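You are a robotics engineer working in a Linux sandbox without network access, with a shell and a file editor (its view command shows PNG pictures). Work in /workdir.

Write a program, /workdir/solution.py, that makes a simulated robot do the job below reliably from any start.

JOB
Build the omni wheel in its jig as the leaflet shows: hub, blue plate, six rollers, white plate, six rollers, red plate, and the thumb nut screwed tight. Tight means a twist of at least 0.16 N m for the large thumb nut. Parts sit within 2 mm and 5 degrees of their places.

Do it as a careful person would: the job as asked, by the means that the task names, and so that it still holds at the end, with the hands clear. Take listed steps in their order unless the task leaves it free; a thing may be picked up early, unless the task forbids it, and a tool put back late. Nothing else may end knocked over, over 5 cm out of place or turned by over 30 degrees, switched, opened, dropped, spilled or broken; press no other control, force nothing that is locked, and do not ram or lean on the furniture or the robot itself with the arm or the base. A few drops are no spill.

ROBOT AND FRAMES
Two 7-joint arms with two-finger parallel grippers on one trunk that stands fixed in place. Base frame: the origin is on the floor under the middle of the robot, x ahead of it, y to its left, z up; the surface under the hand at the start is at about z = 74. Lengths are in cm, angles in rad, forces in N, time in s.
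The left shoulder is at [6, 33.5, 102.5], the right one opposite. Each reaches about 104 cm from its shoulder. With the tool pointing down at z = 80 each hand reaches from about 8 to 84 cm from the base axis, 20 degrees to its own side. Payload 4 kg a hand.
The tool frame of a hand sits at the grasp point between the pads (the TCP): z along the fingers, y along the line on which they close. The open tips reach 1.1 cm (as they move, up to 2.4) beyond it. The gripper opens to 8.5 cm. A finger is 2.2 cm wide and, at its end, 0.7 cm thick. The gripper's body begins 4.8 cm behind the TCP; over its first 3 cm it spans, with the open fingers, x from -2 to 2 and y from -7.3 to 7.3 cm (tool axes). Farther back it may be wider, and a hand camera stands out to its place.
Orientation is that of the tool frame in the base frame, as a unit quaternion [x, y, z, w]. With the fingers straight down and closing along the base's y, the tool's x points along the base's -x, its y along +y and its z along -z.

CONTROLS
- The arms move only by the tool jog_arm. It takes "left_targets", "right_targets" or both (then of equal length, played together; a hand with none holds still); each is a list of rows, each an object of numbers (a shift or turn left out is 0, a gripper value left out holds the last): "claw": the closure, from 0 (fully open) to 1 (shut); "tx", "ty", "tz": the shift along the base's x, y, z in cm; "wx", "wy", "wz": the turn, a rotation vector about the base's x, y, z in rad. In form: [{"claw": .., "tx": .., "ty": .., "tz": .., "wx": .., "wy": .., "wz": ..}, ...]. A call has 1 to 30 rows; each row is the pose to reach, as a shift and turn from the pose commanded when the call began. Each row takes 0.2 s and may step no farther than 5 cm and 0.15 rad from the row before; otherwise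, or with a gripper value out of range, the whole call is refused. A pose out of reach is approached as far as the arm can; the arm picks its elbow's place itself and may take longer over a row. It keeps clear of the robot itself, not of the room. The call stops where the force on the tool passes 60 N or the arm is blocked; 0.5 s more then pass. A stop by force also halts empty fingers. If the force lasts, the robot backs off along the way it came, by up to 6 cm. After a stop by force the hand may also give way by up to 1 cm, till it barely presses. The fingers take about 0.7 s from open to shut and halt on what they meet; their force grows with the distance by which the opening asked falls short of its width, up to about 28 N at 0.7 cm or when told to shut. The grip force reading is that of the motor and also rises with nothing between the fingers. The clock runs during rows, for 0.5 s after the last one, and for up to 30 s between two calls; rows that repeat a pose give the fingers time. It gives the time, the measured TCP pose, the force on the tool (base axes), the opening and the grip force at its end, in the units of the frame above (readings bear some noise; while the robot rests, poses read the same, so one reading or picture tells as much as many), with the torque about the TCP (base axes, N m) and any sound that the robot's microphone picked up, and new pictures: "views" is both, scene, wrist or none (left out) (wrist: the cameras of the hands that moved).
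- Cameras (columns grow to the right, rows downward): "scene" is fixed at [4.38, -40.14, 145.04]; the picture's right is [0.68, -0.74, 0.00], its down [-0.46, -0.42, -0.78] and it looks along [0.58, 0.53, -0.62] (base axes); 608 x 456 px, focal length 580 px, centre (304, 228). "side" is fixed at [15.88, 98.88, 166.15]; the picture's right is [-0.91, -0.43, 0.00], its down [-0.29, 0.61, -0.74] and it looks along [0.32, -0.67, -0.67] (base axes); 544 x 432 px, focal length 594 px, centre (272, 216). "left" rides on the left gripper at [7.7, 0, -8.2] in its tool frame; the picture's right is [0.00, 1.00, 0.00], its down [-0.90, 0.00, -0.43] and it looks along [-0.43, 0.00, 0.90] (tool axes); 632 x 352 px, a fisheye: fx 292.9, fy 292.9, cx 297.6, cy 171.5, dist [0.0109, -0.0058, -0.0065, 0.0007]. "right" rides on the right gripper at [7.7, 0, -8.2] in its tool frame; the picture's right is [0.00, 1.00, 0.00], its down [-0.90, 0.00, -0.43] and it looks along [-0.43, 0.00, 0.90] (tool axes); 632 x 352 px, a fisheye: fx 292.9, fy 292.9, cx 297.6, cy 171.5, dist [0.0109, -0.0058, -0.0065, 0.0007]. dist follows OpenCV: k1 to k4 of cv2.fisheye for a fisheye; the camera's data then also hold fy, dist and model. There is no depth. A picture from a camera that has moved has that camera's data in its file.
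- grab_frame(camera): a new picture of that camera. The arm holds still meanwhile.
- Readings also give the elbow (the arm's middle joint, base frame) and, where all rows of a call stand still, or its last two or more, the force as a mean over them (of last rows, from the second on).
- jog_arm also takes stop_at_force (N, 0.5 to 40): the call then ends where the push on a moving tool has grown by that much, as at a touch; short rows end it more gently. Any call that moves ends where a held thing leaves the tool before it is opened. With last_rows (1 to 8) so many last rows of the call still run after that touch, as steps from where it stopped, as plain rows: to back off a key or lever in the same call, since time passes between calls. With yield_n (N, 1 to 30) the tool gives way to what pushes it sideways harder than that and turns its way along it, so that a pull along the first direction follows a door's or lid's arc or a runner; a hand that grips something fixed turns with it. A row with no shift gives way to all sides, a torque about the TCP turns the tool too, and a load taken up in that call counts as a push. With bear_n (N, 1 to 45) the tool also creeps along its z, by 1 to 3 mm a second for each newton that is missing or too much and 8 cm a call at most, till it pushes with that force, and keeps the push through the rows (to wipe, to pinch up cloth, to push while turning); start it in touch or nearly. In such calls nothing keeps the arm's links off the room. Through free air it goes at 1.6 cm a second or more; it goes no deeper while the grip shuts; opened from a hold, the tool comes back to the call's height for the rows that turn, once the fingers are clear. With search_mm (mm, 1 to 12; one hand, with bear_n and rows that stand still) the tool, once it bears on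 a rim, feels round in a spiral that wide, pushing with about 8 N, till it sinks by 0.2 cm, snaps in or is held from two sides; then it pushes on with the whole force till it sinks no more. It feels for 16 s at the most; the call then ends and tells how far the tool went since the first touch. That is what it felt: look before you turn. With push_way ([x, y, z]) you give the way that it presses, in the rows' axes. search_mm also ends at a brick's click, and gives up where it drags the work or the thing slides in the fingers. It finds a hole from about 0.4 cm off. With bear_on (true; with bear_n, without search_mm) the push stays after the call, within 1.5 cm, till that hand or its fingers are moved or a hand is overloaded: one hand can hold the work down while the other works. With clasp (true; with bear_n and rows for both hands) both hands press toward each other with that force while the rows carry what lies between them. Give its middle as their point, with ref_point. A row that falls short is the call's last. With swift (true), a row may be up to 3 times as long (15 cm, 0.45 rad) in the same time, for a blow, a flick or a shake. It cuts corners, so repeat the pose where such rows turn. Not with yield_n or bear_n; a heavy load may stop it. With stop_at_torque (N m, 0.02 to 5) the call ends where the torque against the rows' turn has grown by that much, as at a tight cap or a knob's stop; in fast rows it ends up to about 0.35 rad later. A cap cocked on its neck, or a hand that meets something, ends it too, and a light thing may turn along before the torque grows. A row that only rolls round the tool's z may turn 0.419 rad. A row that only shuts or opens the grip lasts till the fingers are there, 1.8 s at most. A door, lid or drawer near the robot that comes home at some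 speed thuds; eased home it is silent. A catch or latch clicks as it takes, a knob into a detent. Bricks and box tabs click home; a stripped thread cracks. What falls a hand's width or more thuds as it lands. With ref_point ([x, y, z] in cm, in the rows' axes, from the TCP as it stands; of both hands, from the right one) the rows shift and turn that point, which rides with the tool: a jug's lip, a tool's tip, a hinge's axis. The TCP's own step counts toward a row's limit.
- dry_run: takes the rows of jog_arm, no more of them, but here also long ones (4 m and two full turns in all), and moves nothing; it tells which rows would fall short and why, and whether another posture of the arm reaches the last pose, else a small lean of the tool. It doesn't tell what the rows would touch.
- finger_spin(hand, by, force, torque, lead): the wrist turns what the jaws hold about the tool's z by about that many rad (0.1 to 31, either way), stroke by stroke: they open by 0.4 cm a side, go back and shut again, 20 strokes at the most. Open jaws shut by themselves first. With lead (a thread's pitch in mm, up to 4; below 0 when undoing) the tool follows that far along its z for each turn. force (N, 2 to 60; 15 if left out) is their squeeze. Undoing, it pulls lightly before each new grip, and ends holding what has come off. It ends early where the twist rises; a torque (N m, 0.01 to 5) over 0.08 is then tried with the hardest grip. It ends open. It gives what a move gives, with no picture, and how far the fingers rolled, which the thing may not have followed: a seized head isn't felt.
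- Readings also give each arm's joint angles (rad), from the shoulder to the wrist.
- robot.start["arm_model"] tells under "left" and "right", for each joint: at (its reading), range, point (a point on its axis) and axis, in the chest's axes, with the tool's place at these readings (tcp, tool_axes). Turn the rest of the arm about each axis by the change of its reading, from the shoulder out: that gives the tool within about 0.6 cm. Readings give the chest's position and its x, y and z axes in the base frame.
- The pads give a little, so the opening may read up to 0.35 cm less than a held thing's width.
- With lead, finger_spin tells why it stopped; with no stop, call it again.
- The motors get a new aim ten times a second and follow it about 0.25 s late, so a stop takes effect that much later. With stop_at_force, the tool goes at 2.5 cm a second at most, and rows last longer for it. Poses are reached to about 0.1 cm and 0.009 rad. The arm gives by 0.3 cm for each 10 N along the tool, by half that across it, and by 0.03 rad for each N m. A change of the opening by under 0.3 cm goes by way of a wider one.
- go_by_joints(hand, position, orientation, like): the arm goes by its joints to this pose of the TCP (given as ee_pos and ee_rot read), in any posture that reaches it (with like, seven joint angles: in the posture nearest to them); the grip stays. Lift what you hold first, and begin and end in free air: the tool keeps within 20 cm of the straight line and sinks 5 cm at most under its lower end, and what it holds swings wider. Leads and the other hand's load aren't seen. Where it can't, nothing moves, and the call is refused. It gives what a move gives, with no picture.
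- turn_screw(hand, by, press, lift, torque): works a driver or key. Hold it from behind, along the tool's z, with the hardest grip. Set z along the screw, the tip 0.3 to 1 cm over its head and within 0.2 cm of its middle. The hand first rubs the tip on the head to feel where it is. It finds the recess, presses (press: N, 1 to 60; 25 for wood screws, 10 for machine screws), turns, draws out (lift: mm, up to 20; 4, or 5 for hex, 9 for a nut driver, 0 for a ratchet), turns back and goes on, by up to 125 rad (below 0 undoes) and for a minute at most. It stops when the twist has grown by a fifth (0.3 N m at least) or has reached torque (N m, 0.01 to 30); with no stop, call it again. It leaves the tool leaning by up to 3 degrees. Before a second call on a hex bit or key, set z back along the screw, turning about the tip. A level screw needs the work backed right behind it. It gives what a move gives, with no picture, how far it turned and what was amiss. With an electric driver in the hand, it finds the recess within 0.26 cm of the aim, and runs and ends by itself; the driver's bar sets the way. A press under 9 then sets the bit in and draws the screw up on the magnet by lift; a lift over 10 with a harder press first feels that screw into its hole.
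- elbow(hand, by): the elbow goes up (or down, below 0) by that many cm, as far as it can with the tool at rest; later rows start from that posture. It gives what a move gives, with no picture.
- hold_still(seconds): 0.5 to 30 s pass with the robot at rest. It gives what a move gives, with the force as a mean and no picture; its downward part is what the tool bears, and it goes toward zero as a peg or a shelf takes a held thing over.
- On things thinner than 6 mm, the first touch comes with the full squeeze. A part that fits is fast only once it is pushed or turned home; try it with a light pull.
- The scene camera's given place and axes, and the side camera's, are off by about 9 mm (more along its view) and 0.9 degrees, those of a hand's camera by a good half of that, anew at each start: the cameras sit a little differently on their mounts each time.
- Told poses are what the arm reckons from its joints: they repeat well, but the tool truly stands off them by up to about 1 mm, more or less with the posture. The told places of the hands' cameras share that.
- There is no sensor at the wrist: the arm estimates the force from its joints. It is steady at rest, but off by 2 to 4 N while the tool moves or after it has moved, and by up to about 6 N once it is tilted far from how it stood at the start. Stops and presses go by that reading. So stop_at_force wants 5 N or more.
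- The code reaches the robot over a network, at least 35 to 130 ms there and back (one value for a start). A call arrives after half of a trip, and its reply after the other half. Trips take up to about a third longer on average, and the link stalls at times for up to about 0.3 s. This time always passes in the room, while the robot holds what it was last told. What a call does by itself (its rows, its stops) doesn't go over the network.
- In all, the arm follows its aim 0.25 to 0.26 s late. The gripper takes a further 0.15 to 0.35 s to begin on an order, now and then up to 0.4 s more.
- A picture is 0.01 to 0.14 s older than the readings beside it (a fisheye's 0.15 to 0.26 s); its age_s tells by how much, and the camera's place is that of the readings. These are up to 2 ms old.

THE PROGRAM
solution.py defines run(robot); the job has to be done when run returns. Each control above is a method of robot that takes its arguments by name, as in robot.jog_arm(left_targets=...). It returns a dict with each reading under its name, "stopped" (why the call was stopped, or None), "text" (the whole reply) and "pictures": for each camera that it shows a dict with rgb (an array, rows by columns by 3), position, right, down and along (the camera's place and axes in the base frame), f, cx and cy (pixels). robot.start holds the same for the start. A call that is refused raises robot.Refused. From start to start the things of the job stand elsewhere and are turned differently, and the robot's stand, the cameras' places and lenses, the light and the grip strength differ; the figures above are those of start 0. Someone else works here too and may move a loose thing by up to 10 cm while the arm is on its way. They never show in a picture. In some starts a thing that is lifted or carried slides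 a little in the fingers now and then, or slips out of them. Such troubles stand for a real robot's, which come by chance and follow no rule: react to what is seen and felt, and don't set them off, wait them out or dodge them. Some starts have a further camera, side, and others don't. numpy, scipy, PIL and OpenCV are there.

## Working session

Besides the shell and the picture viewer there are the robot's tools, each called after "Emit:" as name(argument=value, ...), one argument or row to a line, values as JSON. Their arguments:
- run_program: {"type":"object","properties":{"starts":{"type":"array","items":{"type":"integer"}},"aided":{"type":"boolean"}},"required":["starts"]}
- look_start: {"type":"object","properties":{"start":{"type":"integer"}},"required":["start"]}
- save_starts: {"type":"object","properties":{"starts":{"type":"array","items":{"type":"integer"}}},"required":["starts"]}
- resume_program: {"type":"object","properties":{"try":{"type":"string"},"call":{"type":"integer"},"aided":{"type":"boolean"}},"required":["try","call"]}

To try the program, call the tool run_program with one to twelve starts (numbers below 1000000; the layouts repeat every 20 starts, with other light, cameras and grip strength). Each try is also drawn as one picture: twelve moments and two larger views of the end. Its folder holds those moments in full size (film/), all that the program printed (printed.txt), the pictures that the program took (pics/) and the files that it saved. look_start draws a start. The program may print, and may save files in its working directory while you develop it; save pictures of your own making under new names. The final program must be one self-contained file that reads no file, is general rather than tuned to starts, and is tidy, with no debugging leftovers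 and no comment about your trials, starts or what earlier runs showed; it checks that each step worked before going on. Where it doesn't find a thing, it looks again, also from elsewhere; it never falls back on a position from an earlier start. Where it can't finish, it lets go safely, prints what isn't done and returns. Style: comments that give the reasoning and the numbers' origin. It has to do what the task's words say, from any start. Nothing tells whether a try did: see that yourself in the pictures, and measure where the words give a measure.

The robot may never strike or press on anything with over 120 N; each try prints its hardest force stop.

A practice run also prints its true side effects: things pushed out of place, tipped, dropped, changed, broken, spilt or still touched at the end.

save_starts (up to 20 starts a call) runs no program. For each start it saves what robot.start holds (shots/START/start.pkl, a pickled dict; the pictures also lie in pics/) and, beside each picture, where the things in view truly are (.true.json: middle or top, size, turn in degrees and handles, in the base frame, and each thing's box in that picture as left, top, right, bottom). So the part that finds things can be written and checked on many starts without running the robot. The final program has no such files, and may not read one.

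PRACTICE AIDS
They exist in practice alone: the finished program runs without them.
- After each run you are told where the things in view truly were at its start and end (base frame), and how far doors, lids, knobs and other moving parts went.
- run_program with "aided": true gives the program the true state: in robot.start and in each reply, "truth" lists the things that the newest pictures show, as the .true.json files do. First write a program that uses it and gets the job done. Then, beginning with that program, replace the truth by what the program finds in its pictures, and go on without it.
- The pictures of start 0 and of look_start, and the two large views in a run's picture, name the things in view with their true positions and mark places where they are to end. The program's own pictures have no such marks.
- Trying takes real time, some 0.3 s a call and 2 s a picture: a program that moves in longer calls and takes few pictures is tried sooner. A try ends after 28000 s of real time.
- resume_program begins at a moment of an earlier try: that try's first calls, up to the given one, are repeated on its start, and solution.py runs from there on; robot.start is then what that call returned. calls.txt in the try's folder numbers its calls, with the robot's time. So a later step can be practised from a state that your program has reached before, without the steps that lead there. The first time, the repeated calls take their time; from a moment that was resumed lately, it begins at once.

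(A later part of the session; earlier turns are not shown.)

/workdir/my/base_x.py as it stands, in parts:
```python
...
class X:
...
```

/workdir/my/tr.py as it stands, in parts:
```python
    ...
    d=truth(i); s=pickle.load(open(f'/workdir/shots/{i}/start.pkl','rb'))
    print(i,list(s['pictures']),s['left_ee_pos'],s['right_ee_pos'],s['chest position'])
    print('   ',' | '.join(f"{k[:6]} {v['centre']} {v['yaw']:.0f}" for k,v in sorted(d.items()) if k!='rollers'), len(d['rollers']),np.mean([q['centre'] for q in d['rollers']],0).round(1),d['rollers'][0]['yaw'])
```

View /workdir/my/a.png

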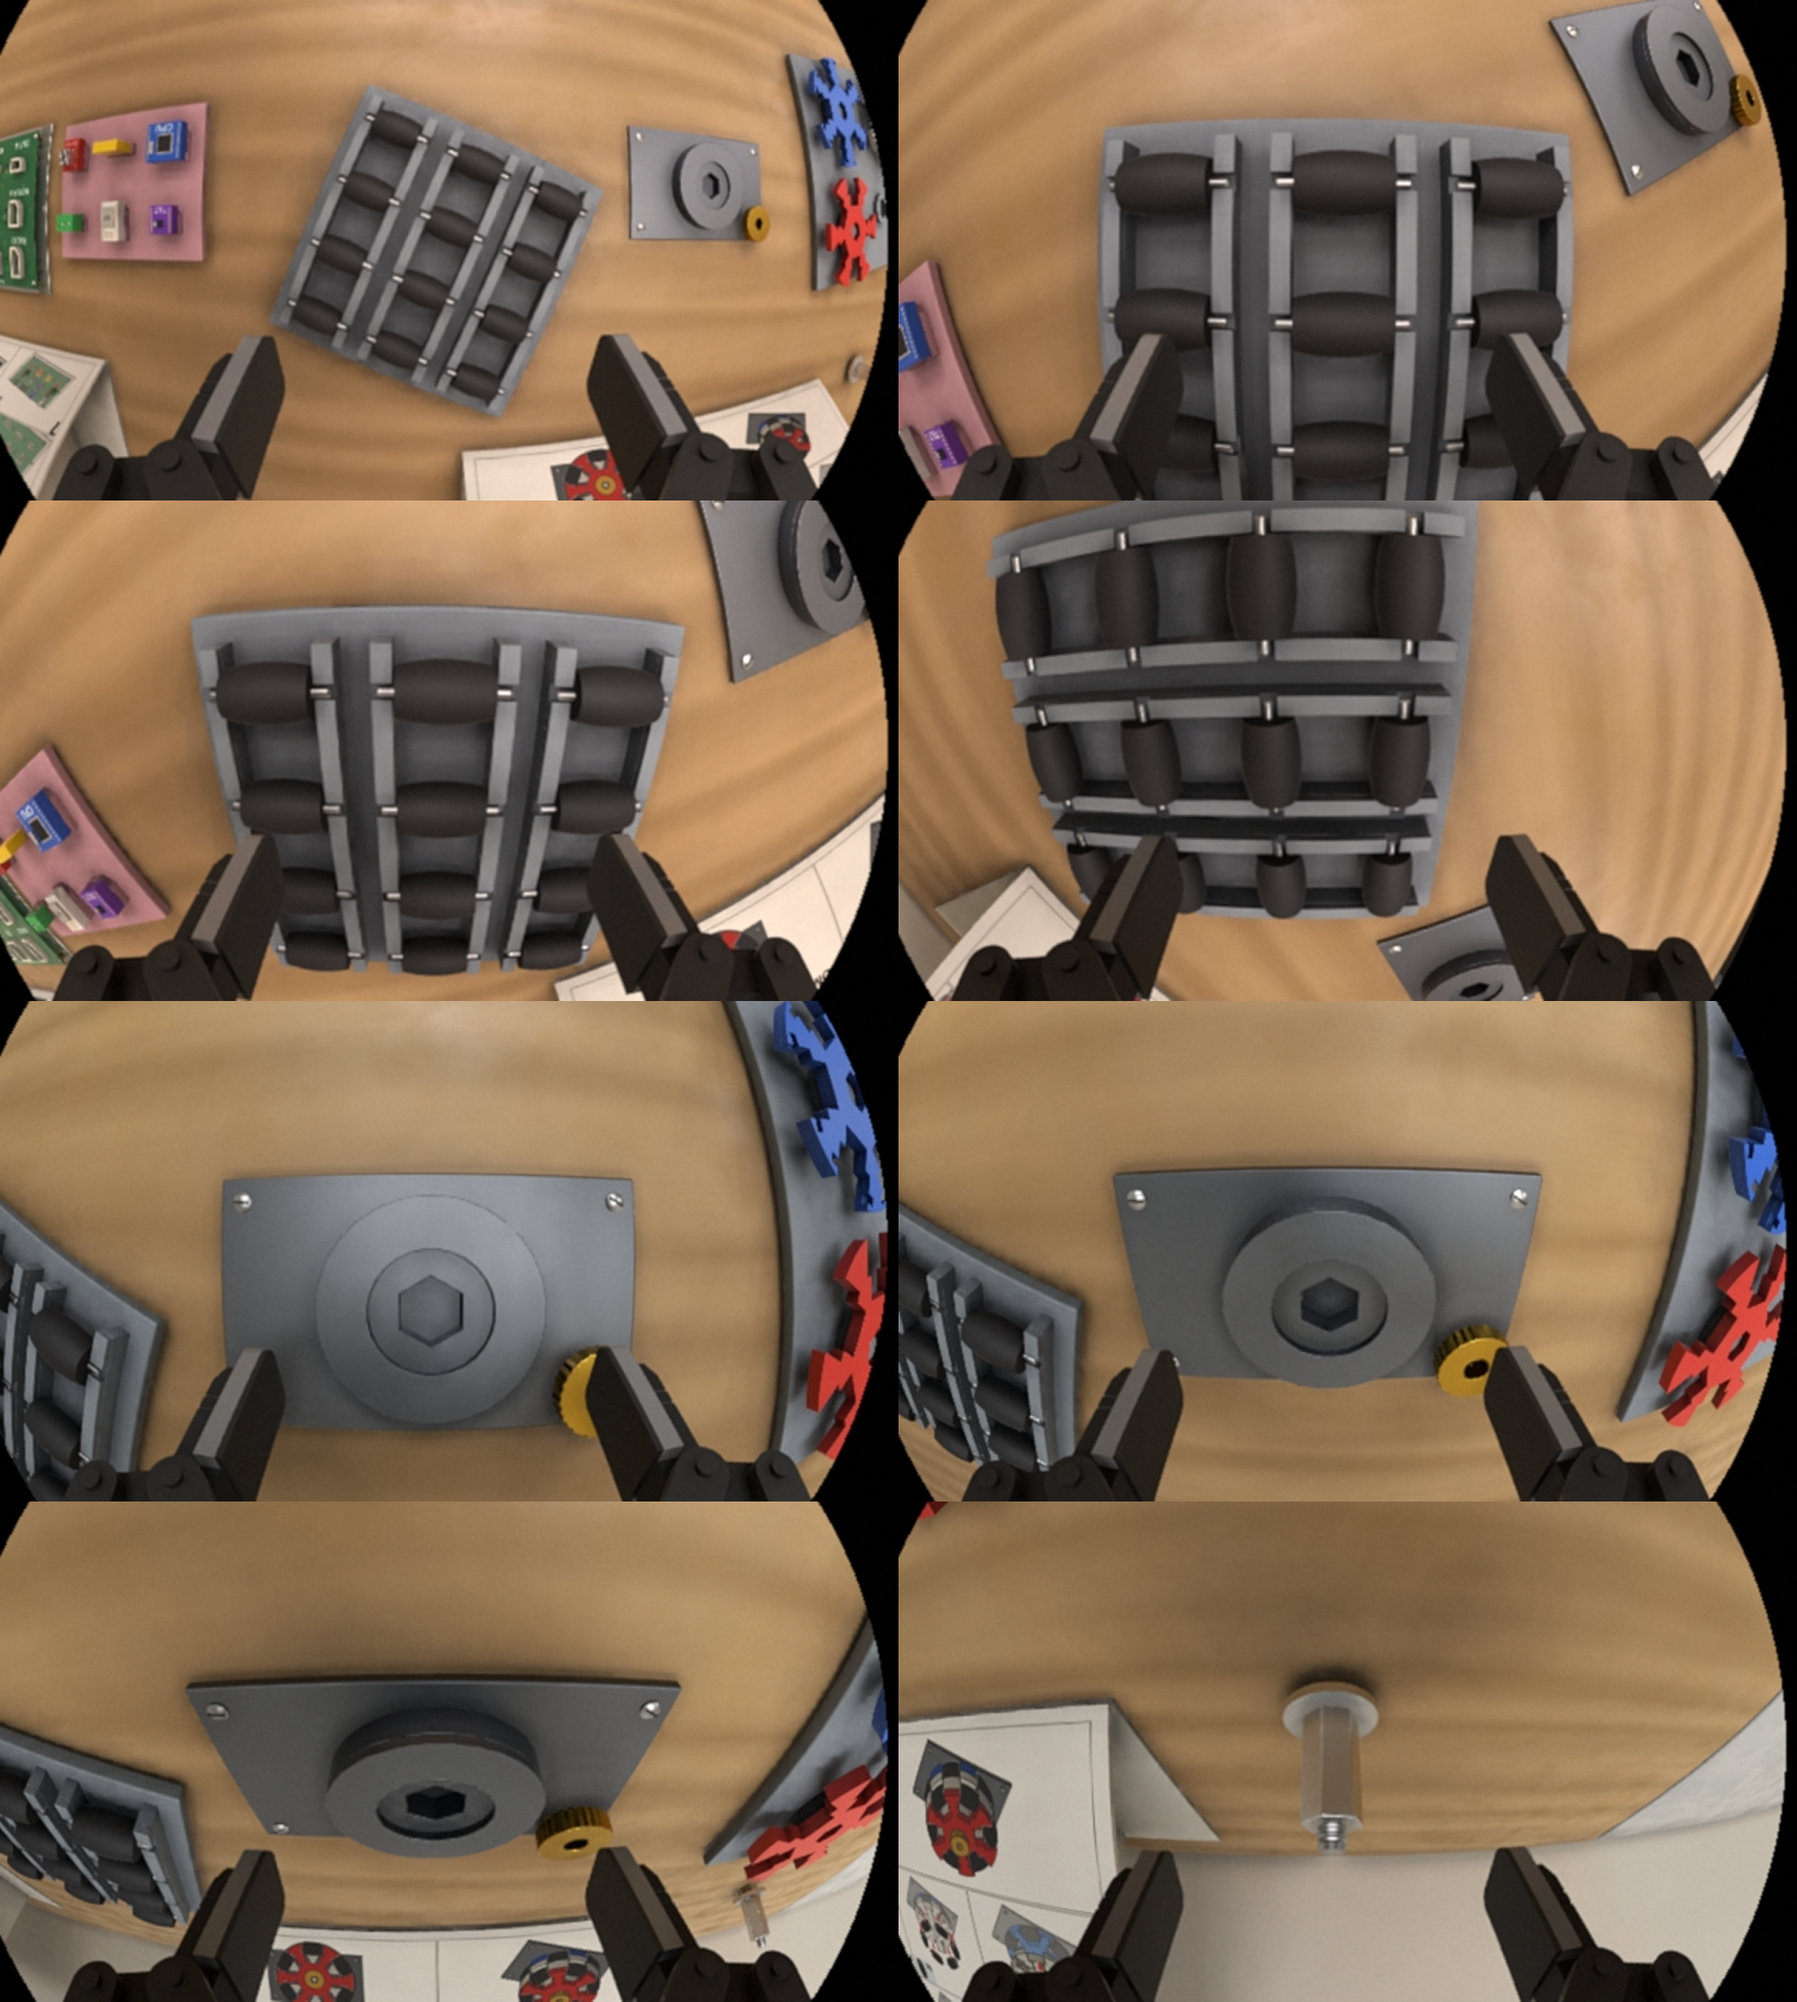

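View /workdir/my/b.png

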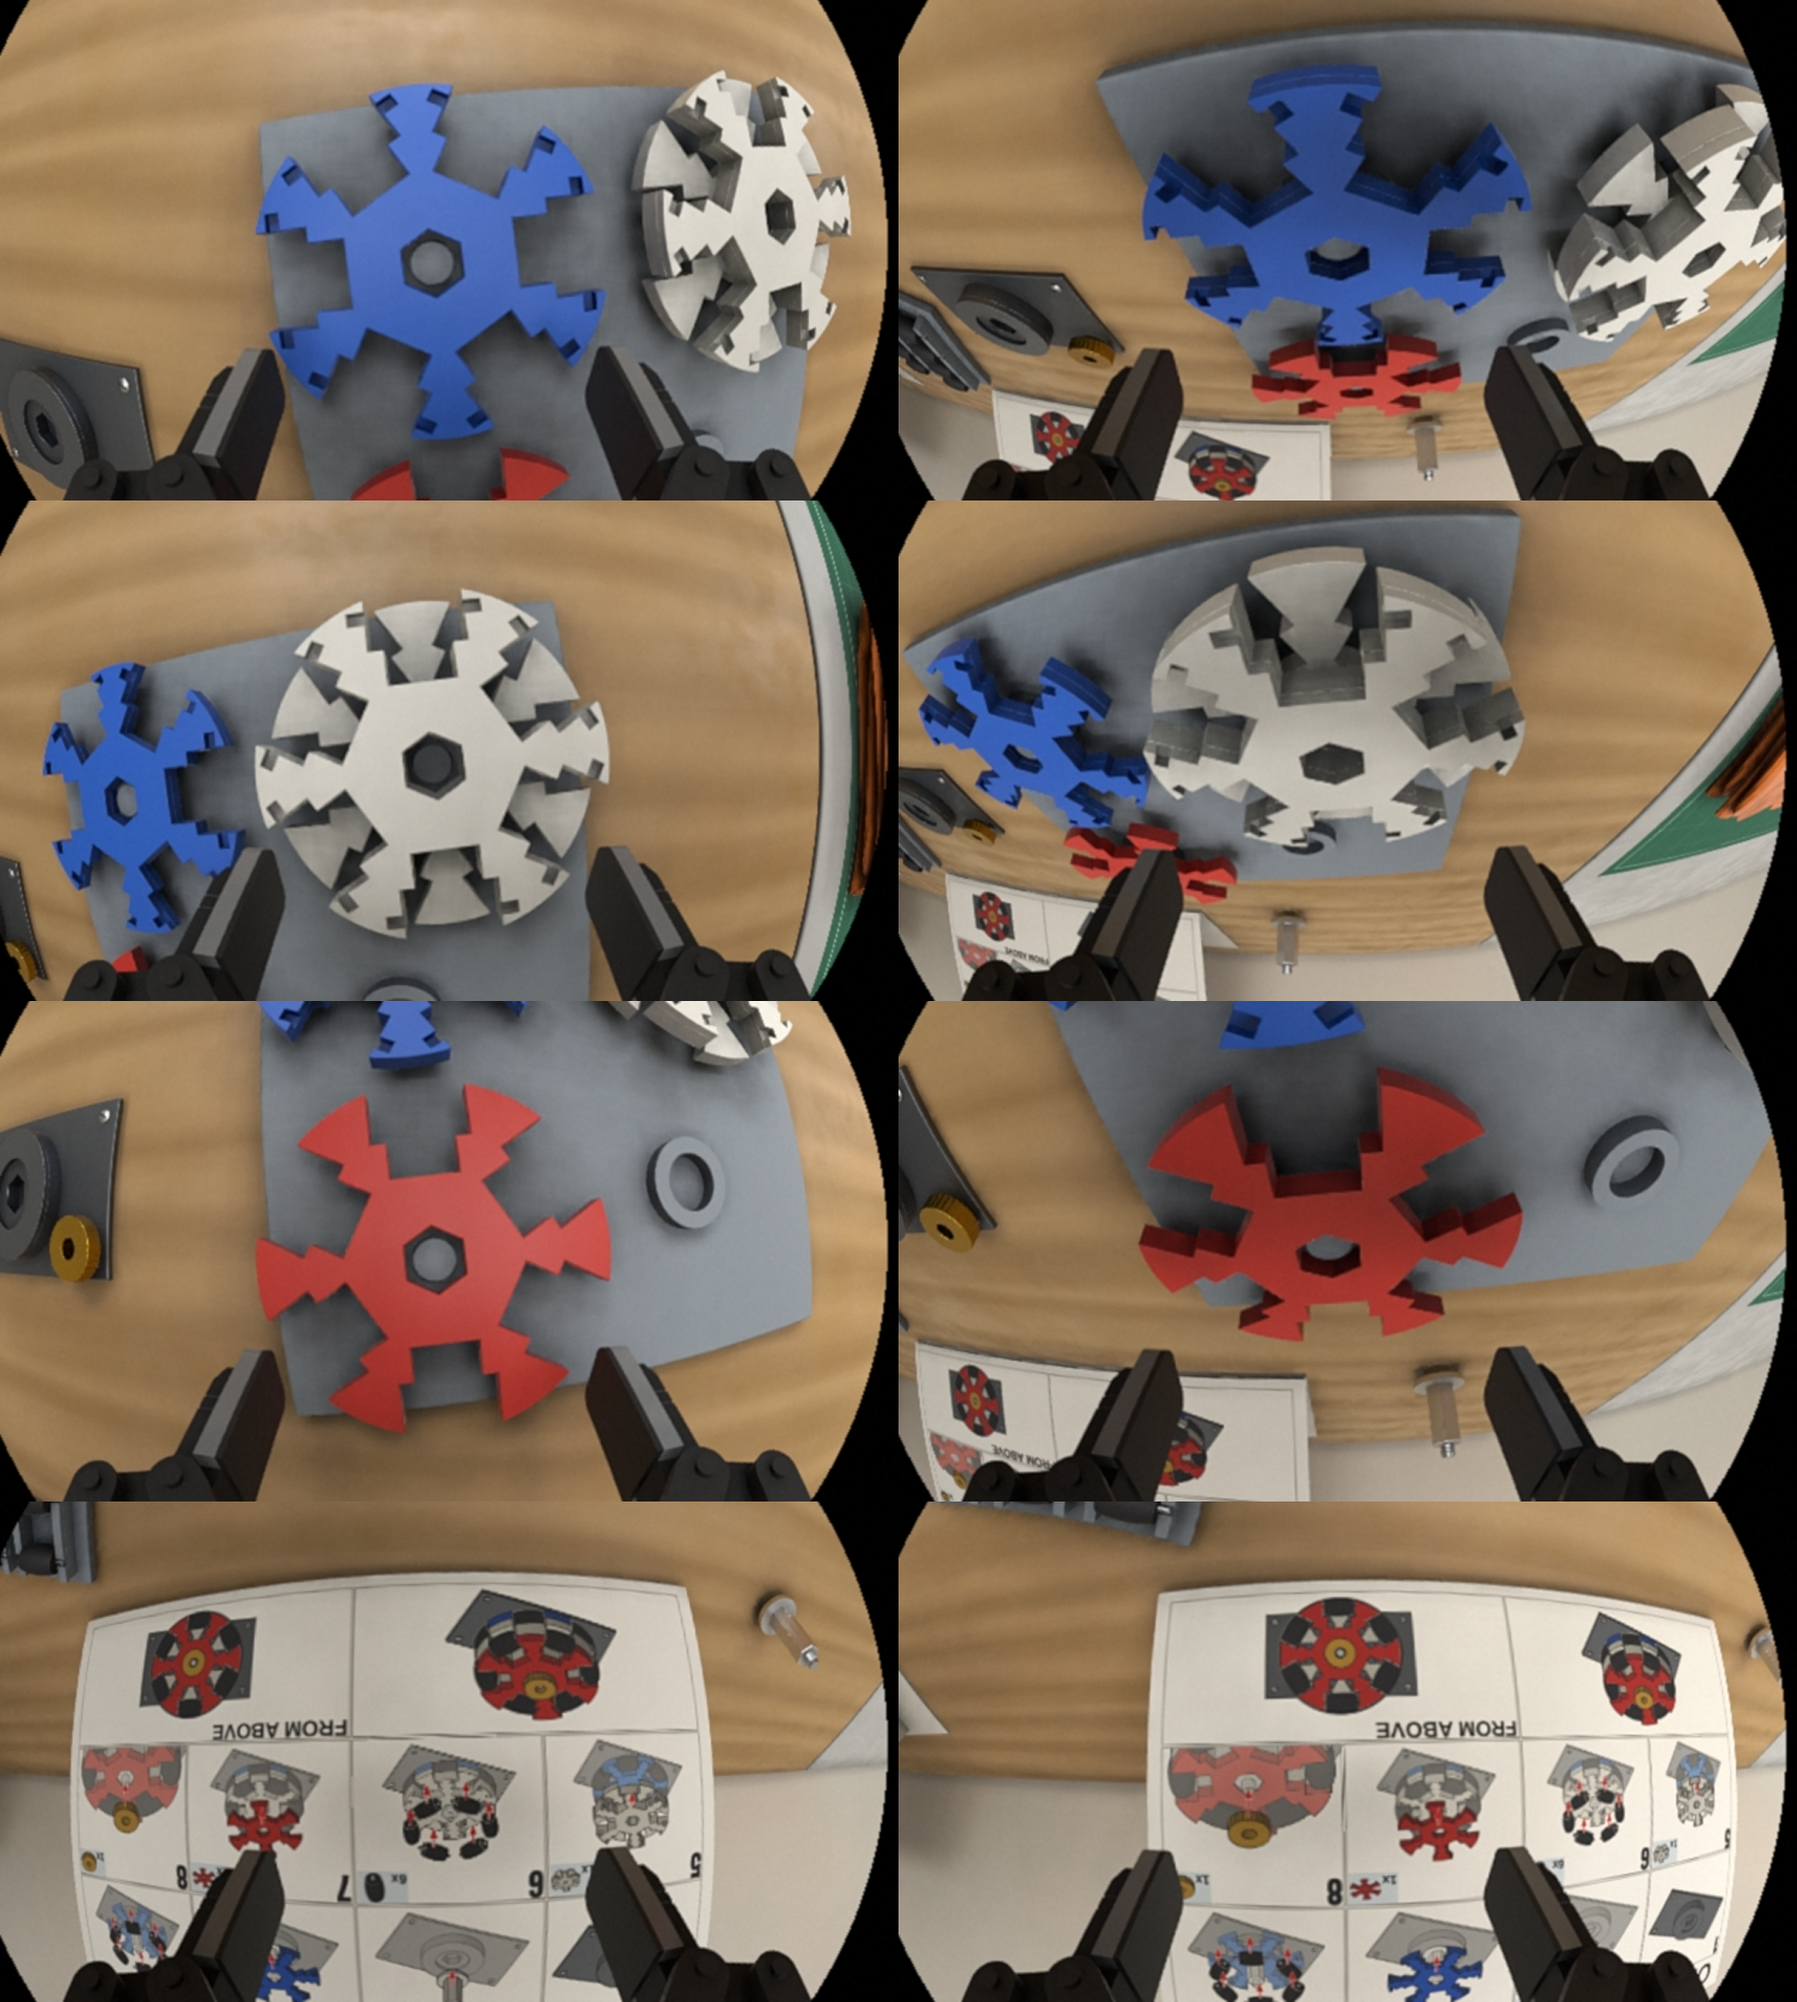

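```bash
cd /workdir; cat > my/cam.py <<'E'
import numpy as np, cv2, pickle
from scipy.spatial.transform import Rotation as Rot
from scipy.ndimage import map_coordinates
class Cam:
    def __init__(s,pic,fix=np.zeros(6)):
        s.pic=pic; s.rgb=pic['rgb']
        R=np.array([pic['right'],pic['down'],pic['along']]).T
        u,_,vt=np.linalg.svd(R); s.R0=u@vt; s.p0=np.array(pic['position'],float)
        s.f=pic['f']; s.c=np.array([pic['cx'],pic['cy']]); s.k=np.array(pic['dist']) if 'dist' in pic else None
        s.set(fix)
    def set(s,fix):
        s.p=s.p0+s.R0@fix[:3]; s.R=s.R0@Rot.from_rotvec(fix[3:6]).as_matrix()
    def proj(s,P):
        q=(np.asarray(P,float)-s.p)@s.R
        if s.k is None: return s.f*q[...,:2]/q[...,2:]+s.c
        r=np.hypot(q[...,0],q[...,1])+1e-12; t=np.arctan2(r,q[...,2]); t2=t*t; k=s.k
        td=t*(1+t2*(k[0]+t2*(k[1]+t2*(k[2]+t2*k[3]))))
        return s.f*q[...,:2]*(td/r)[...,None]+s.c
    def ray(s,uv):
        m=(np.asarray(uv,float)-s.c)/s.f
        if s.k is None:
            d=np.concatenate([m,np.ones(m.shape[:-1]+(1,))],-1); return (d/np.linalg.norm(d,axis=-1,keepdims=True))@s.R.T
        td=np.hypot(m[...,0],m[...,1])+1e-12; t=td.copy(); k=s.k
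        for _ in range(8):
            t2=t*t; t=td/(1+t2*(k[0]+t2*(k[1]+t2*(k[2]+t2*k[3]))))
        return np.concatenate([m*(np.sin(t)/td)[...,None],np.cos(t)[...,None]],-1)@s.R.T
    def hit(s,uv,z):
        d=s.ray(uv); return s.p+d*((z-s.p[2])/d[...,2])[...,None]
    def ortho(s,c,half,res,yaw=0,U=None,V=None):
        g=np.arange(-half,half+1e-6,res); X,Y=np.meshgrid(g,-g)
        if U is None: U=np.array([np.cos(yaw),np.sin(yaw),0]); V=np.array([-np.sin(yaw),np.cos(yaw),0])
        P=np.asarray(c)+X[...,None]*U+Y[...,None]*V
        uv=s.proj(P).astype(np.float32)
        return cv2.remap(s.rgb,uv[...,0],uv[...,1],cv2.INTER_CUBIC)
def grid(im,half,res,step=1):
    im=im.copy(); o=im.copy()
    for v in np.arange(-int(half),int(half)+.01,step):
        i=int(round((v+half)/res))
        cv2.line(o,(i,0),(i,len(im)),(0,255,0),1); cv2.line(o,(0,i),(len(im),i),(0,255,0),1)
    im=cv2.addWeighted(im,.75,o,.25,0)
    for v in np.arange(-int(half),int(half)+.01,1):
        i=int(round((v+half)/res))
        cv2.putText(im,f'{v:g}',(i+2,12),0,.45,(255,255,0),1);cv2.putText(im,f'{-v:g}',(2,i-2),0,.45,(255,255,0),1)
    return im
E
python3 -c "
import sys; sys.path.insert(0,'my')
from cam import *
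S=pickle.load(open('runs/002_start0/shots.pkl','rb'))
for s in S[:8]:
    h=s['cam']; c=Cam(s['pic']); R=Rot.from_quat(s['read'][h+'_ee_rot']).as_matrix(); p=np.array(s['read'][h+'_ee_pos'])
    print((R.T@(c.p-p)).round(3),Rot.from_matrix(R.T@c.R).as_euler('ZXY',degrees=True).round(2))
for i in range(20):
    s=pickle.load(open(f'shots/{i}/start.pkl','rb'))
    for h in ('left','right'):
        q=s['pictures'][h];c=Cam(q); R=Rot.from_quat(s[h+'_ee_rot']).as_matrix(); p=np.array(s[h+'_ee_pos'])
        if h=='left' or i<3: print(i,h,(R.T@(c.p-p)).round(2),Rot.from_matrix(R.T@c.R).as_euler('ZXY',degrees=True).round(2),q['rgb'].shape,q['f'],q['fy'],q['cx'],q['cy'],q['dist'])
y=np.radians(7)
ims=[grid(Cam(S[i]['pic']).ortho(c,7,.016,yy),7,.016) for i,c,yy in ((5,[55,5,76],0),(10,[44.9,26.3,77],y),(15,[43.2,39.8,78.4],y),(20,[57.8,27.8,76.9],y))]
cv2.imwrite('my/a.png',np.vstack([np.hstack(ims[:2]),np.hstack(ims[2:])])[...,::-1])
"
```

```text
[ 7.708  0.042 -8.245] [ 9.000e+01 -2.548e+01 -3.000e-02]
[ 7.723e+00  4.000e-03 -8.209e+00] [ 8.987e+01 -2.546e+01 -2.000e-02]
[ 7.774  0.029 -8.262] [ 8.991e+01 -2.546e+01 -5.000e-02]
[ 7.677e+00 -2.000e-03 -8.184e+00] [ 9.000e+01 -2.545e+01  3.000e-02]
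[ 7.781 -0.04  -8.141] [ 9.001e+01 -2.548e+01  7.000e-02]
[ 7.802  0.04  -8.186] [ 8.994e+01 -2.558e+01  3.000e-02]
[ 7.710e+00 -5.000e-03 -8.286e+00] [ 8.996e+01 -2.540e+01 -1.000e-02]
[ 7.7   -0.023 -8.262] [ 9.005e+01 -2.545e+01  8.000e-02]
0 left [ 7.76  0.04 -8.24] [ 8.992e+01 -2.548e+01 -4.000e-02] (352, 632, 3) 292.9 292.9 297.6 171.5 [ 0.0109 -0.0058 -0.0065  0.0007]
0 right [ 7.68  0.   -8.24] [ 8.994e+01 -2.545e+01  4.000e-02] (352, 632, 3) 292.9 292.9 297.6 171.5 [ 0.0109 -0.0058 -0.0065  0.0007]
1 left [ 7.72 -0.04 -8.22] [ 8.999e+01 -2.553e+01 -1.000e-02] (352, 632, 3) 292.9 292.9 297.6 171.5 [ 0.0109 -0.0058 -0.0065  0.0007]
1 right [ 7.74  0.   -8.25] [ 9.001e+01 -2.547e+01 -3.000e-02] (352, 632, 3) 292.9 292.9 297.6 171.5 [ 0.0109 -0.0058 -0.0065  0.0007]
2 left [ 7.67  0.05 -8.26] [ 8.995e+01 -2.542e+01 -1.000e-02] (352, 632, 3) 292.9 292.9 297.6 171.5 [ 0.0109 -0.0058 -0.0065  0.0007]
2 right [ 7.68 -0.01 -8.23] [ 8.994e+01 -2.548e+01 -8.000e-02] (352, 632, 3) 292.9 292.9 297.6 171.5 [ 0.0109 -0.0058 -0.0065  0.0007]
3 left [ 7.62  0.02 -8.23] [ 9.007e+01 -2.550e+01 -2.000e-02] (352, 632, 3) 292.9 292.9 297.6 171.5 [ 0.0109 -0.0058 -0.0065  0.0007]
4 left [ 7.71 -0.02 -8.25] [ 8.985e+01 -2.537e+01 -6.000e-02] (352, 632, 3) 292.9 292.9 297.6 171.5 [ 0.0109 -0.0058 -0.0065  0.0007]
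5 left [ 7.63 -0.05 -8.26] [ 9.002e+01 -2.548e+01 -6.000e-02] (352, 632, 3) 292.9 292.9 297.6 171.5 [ 0.0109 -0.0058 -0.0065  0.0007]
6 left [ 7.64  0.01 -8.24] [ 89.96 -25.45  -0.12] (352, 632, 3) 292.9 292.9 297.6 171.5 [ 0.0109 -0.0058 -0.0065  0.0007]
7 left [ 7.69 -0.01 -8.24] [ 9.007e+01 -2.553e+01 -1.000e-02] (352, 632, 3) 292.9 292.9 297.6 171.5 [ 0.0109 -0.0058 -0.0065  0.0007]
8 left [ 7.67  0.06 -8.28] [ 9.008e+01 -2.554e+01  3.000e-02] (352, 632, 3) 292.9 292.9 297.6 171.5 [ 0.0109 -0.0058 -0.0065  0.0007]
9 left [ 7.71 -0.07 -8.23] [ 89.92 -25.55   0.11] (352, 632, 3) 292.9 292.9 297.6 171.5 [ 0.0109 -0.0058 -0.0065  0.0007]
10 left [ 7.71 -0.03 -8.26] [ 9.006e+01 -2.548e+01  9.000e-02] (352, 632, 3) 292.9 292.9 297.6 171.5 [ 0.0109 -0.0058 -0.0065  0.0007]
11 left [ 7.61 -0.01 -8.24] [ 9.007e+01 -2.541e+01 -3.000e-02] (352, 632, 3) 292.9 292.9 297.6 171.5 [ 0.0109 -0.0058 -0.0065  0.0007]
12 left [ 7.7  -0.02 -8.23] [ 8.987e+01 -2.542e+01 -7.000e-02] (352, 632, 3) 292.9 292.9 297.6 171.5 [ 0.0109 -0.0058 -0.0065  0.0007]
13 left [ 7.62  0.03 -8.3 ] [ 8.989e+01 -2.548e+01 -5.000e-02] (352, 632, 3) 292.9 292.9 297.6 171.5 [ 0.0109 -0.0058 -0.0065  0.0007]
14 left [ 7.7   0.03 -8.25] [ 8.991e+01 -2.545e+01 -5.000e-02] (352, 632, 3) 292.9 292.9 297.6 171.5 [ 0.0109 -0.0058 -0.0065  0.0007]
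15 left [ 7.66 -0.02 -8.26] [ 89.96 -25.41  -0.09] (352, 632, 3) 292.9 292.9 297.6 171.5 [ 0.0109 -0.0058 -0.0065  0.0007]
16 left [ 7.75 -0.03 -8.23] [ 9.005e+01 -2.556e+01 -2.000e-02] (352, 632, 3) 292.9 292.9 297.6 171.5 [ 0.0109 -0.0058 -0.0065  0.0007]
17 left [ 7.75 -0.03 -8.26] [ 90.04 -25.46   0.12] (352, 632, 3) 292.9 292.9 297.6 171.5 [ 0.0109 -0.0058 -0.0065  0.0007]
18 left [ 7.62  0.05 -8.26] [ 8.993e+01 -2.549e+01 -7.000e-02] (352, 632, 3) 292.9 292.9 297.6 171.5 [ 0.0109 -0.0058 -0.0065  0.0007]
19 left [ 7.67  0.02 -8.25] [ 9.004e+01 -2.557e+01  8.000e-02] (352, 632, 3) 292.9 292.9 297.6 171.5 [ 0.0109 -0.0058 -0.0065  0.0007]
```

View /workdir/my/a.png

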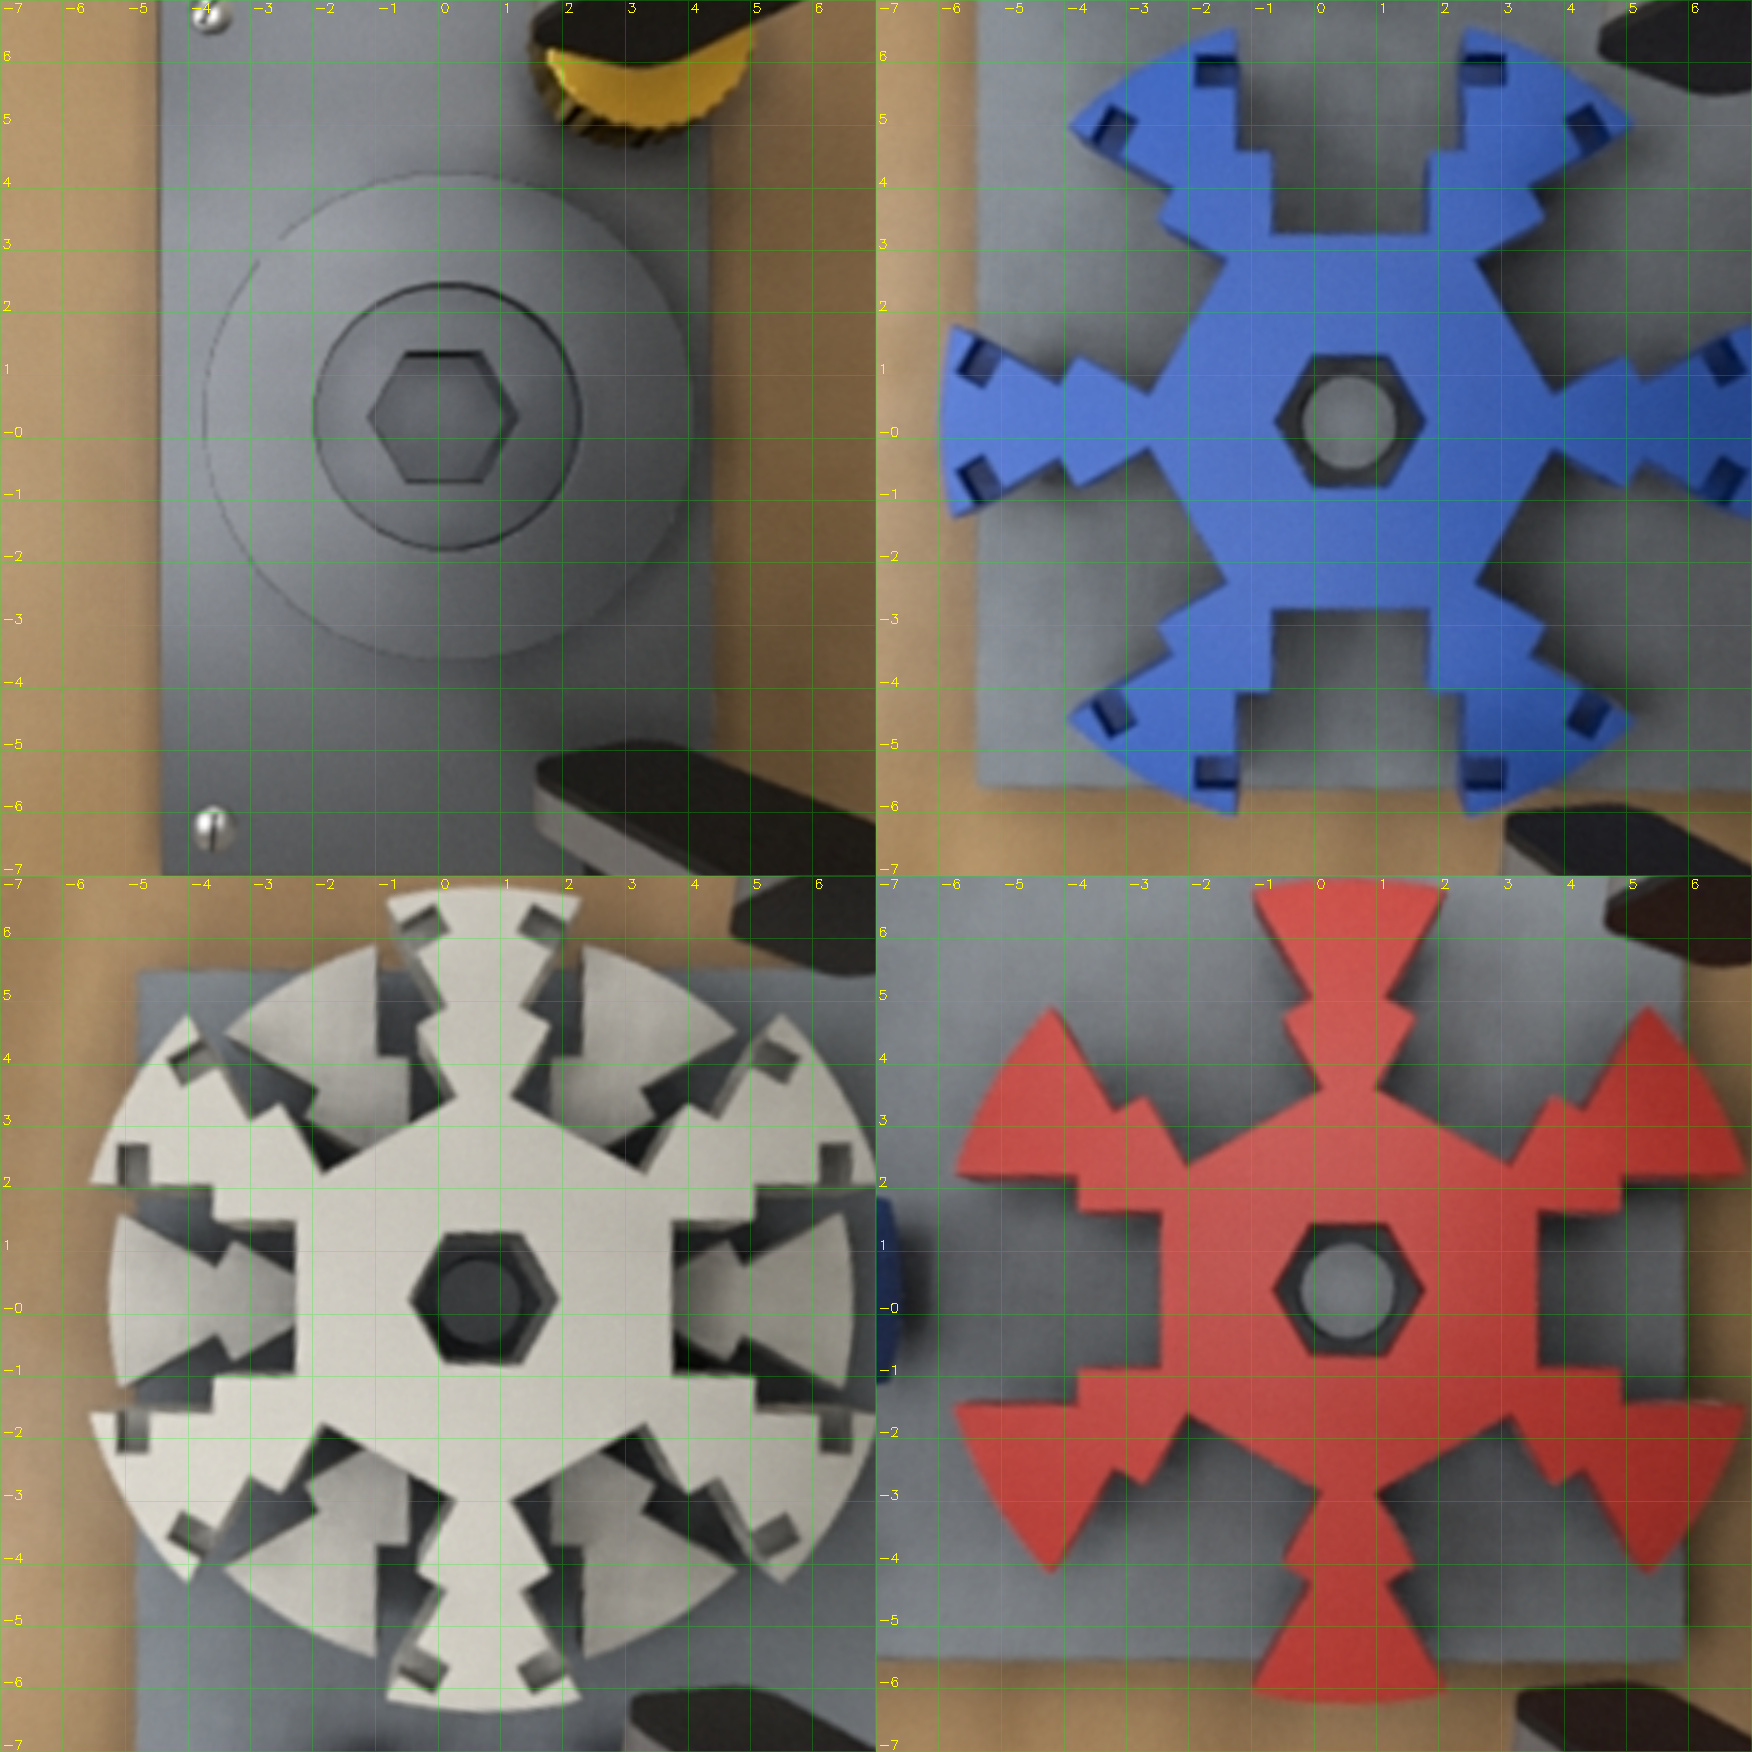

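```bash
cd /workdir; python3 -c "
import sys; sys.path.insert(0,'my')
from cam import *
rows=[]
for i in range(10):
    s=pickle.load(open(f'shots/{i}/start.pkl','rb'))
    rows.append(np.hstack([s['pictures'][h]['rgb'][205:] for h in ('left','right')]))
cv2.imwrite('my/a.png',np.vstack(rows)[...,::-1])
"
```

```text
(no output)
```

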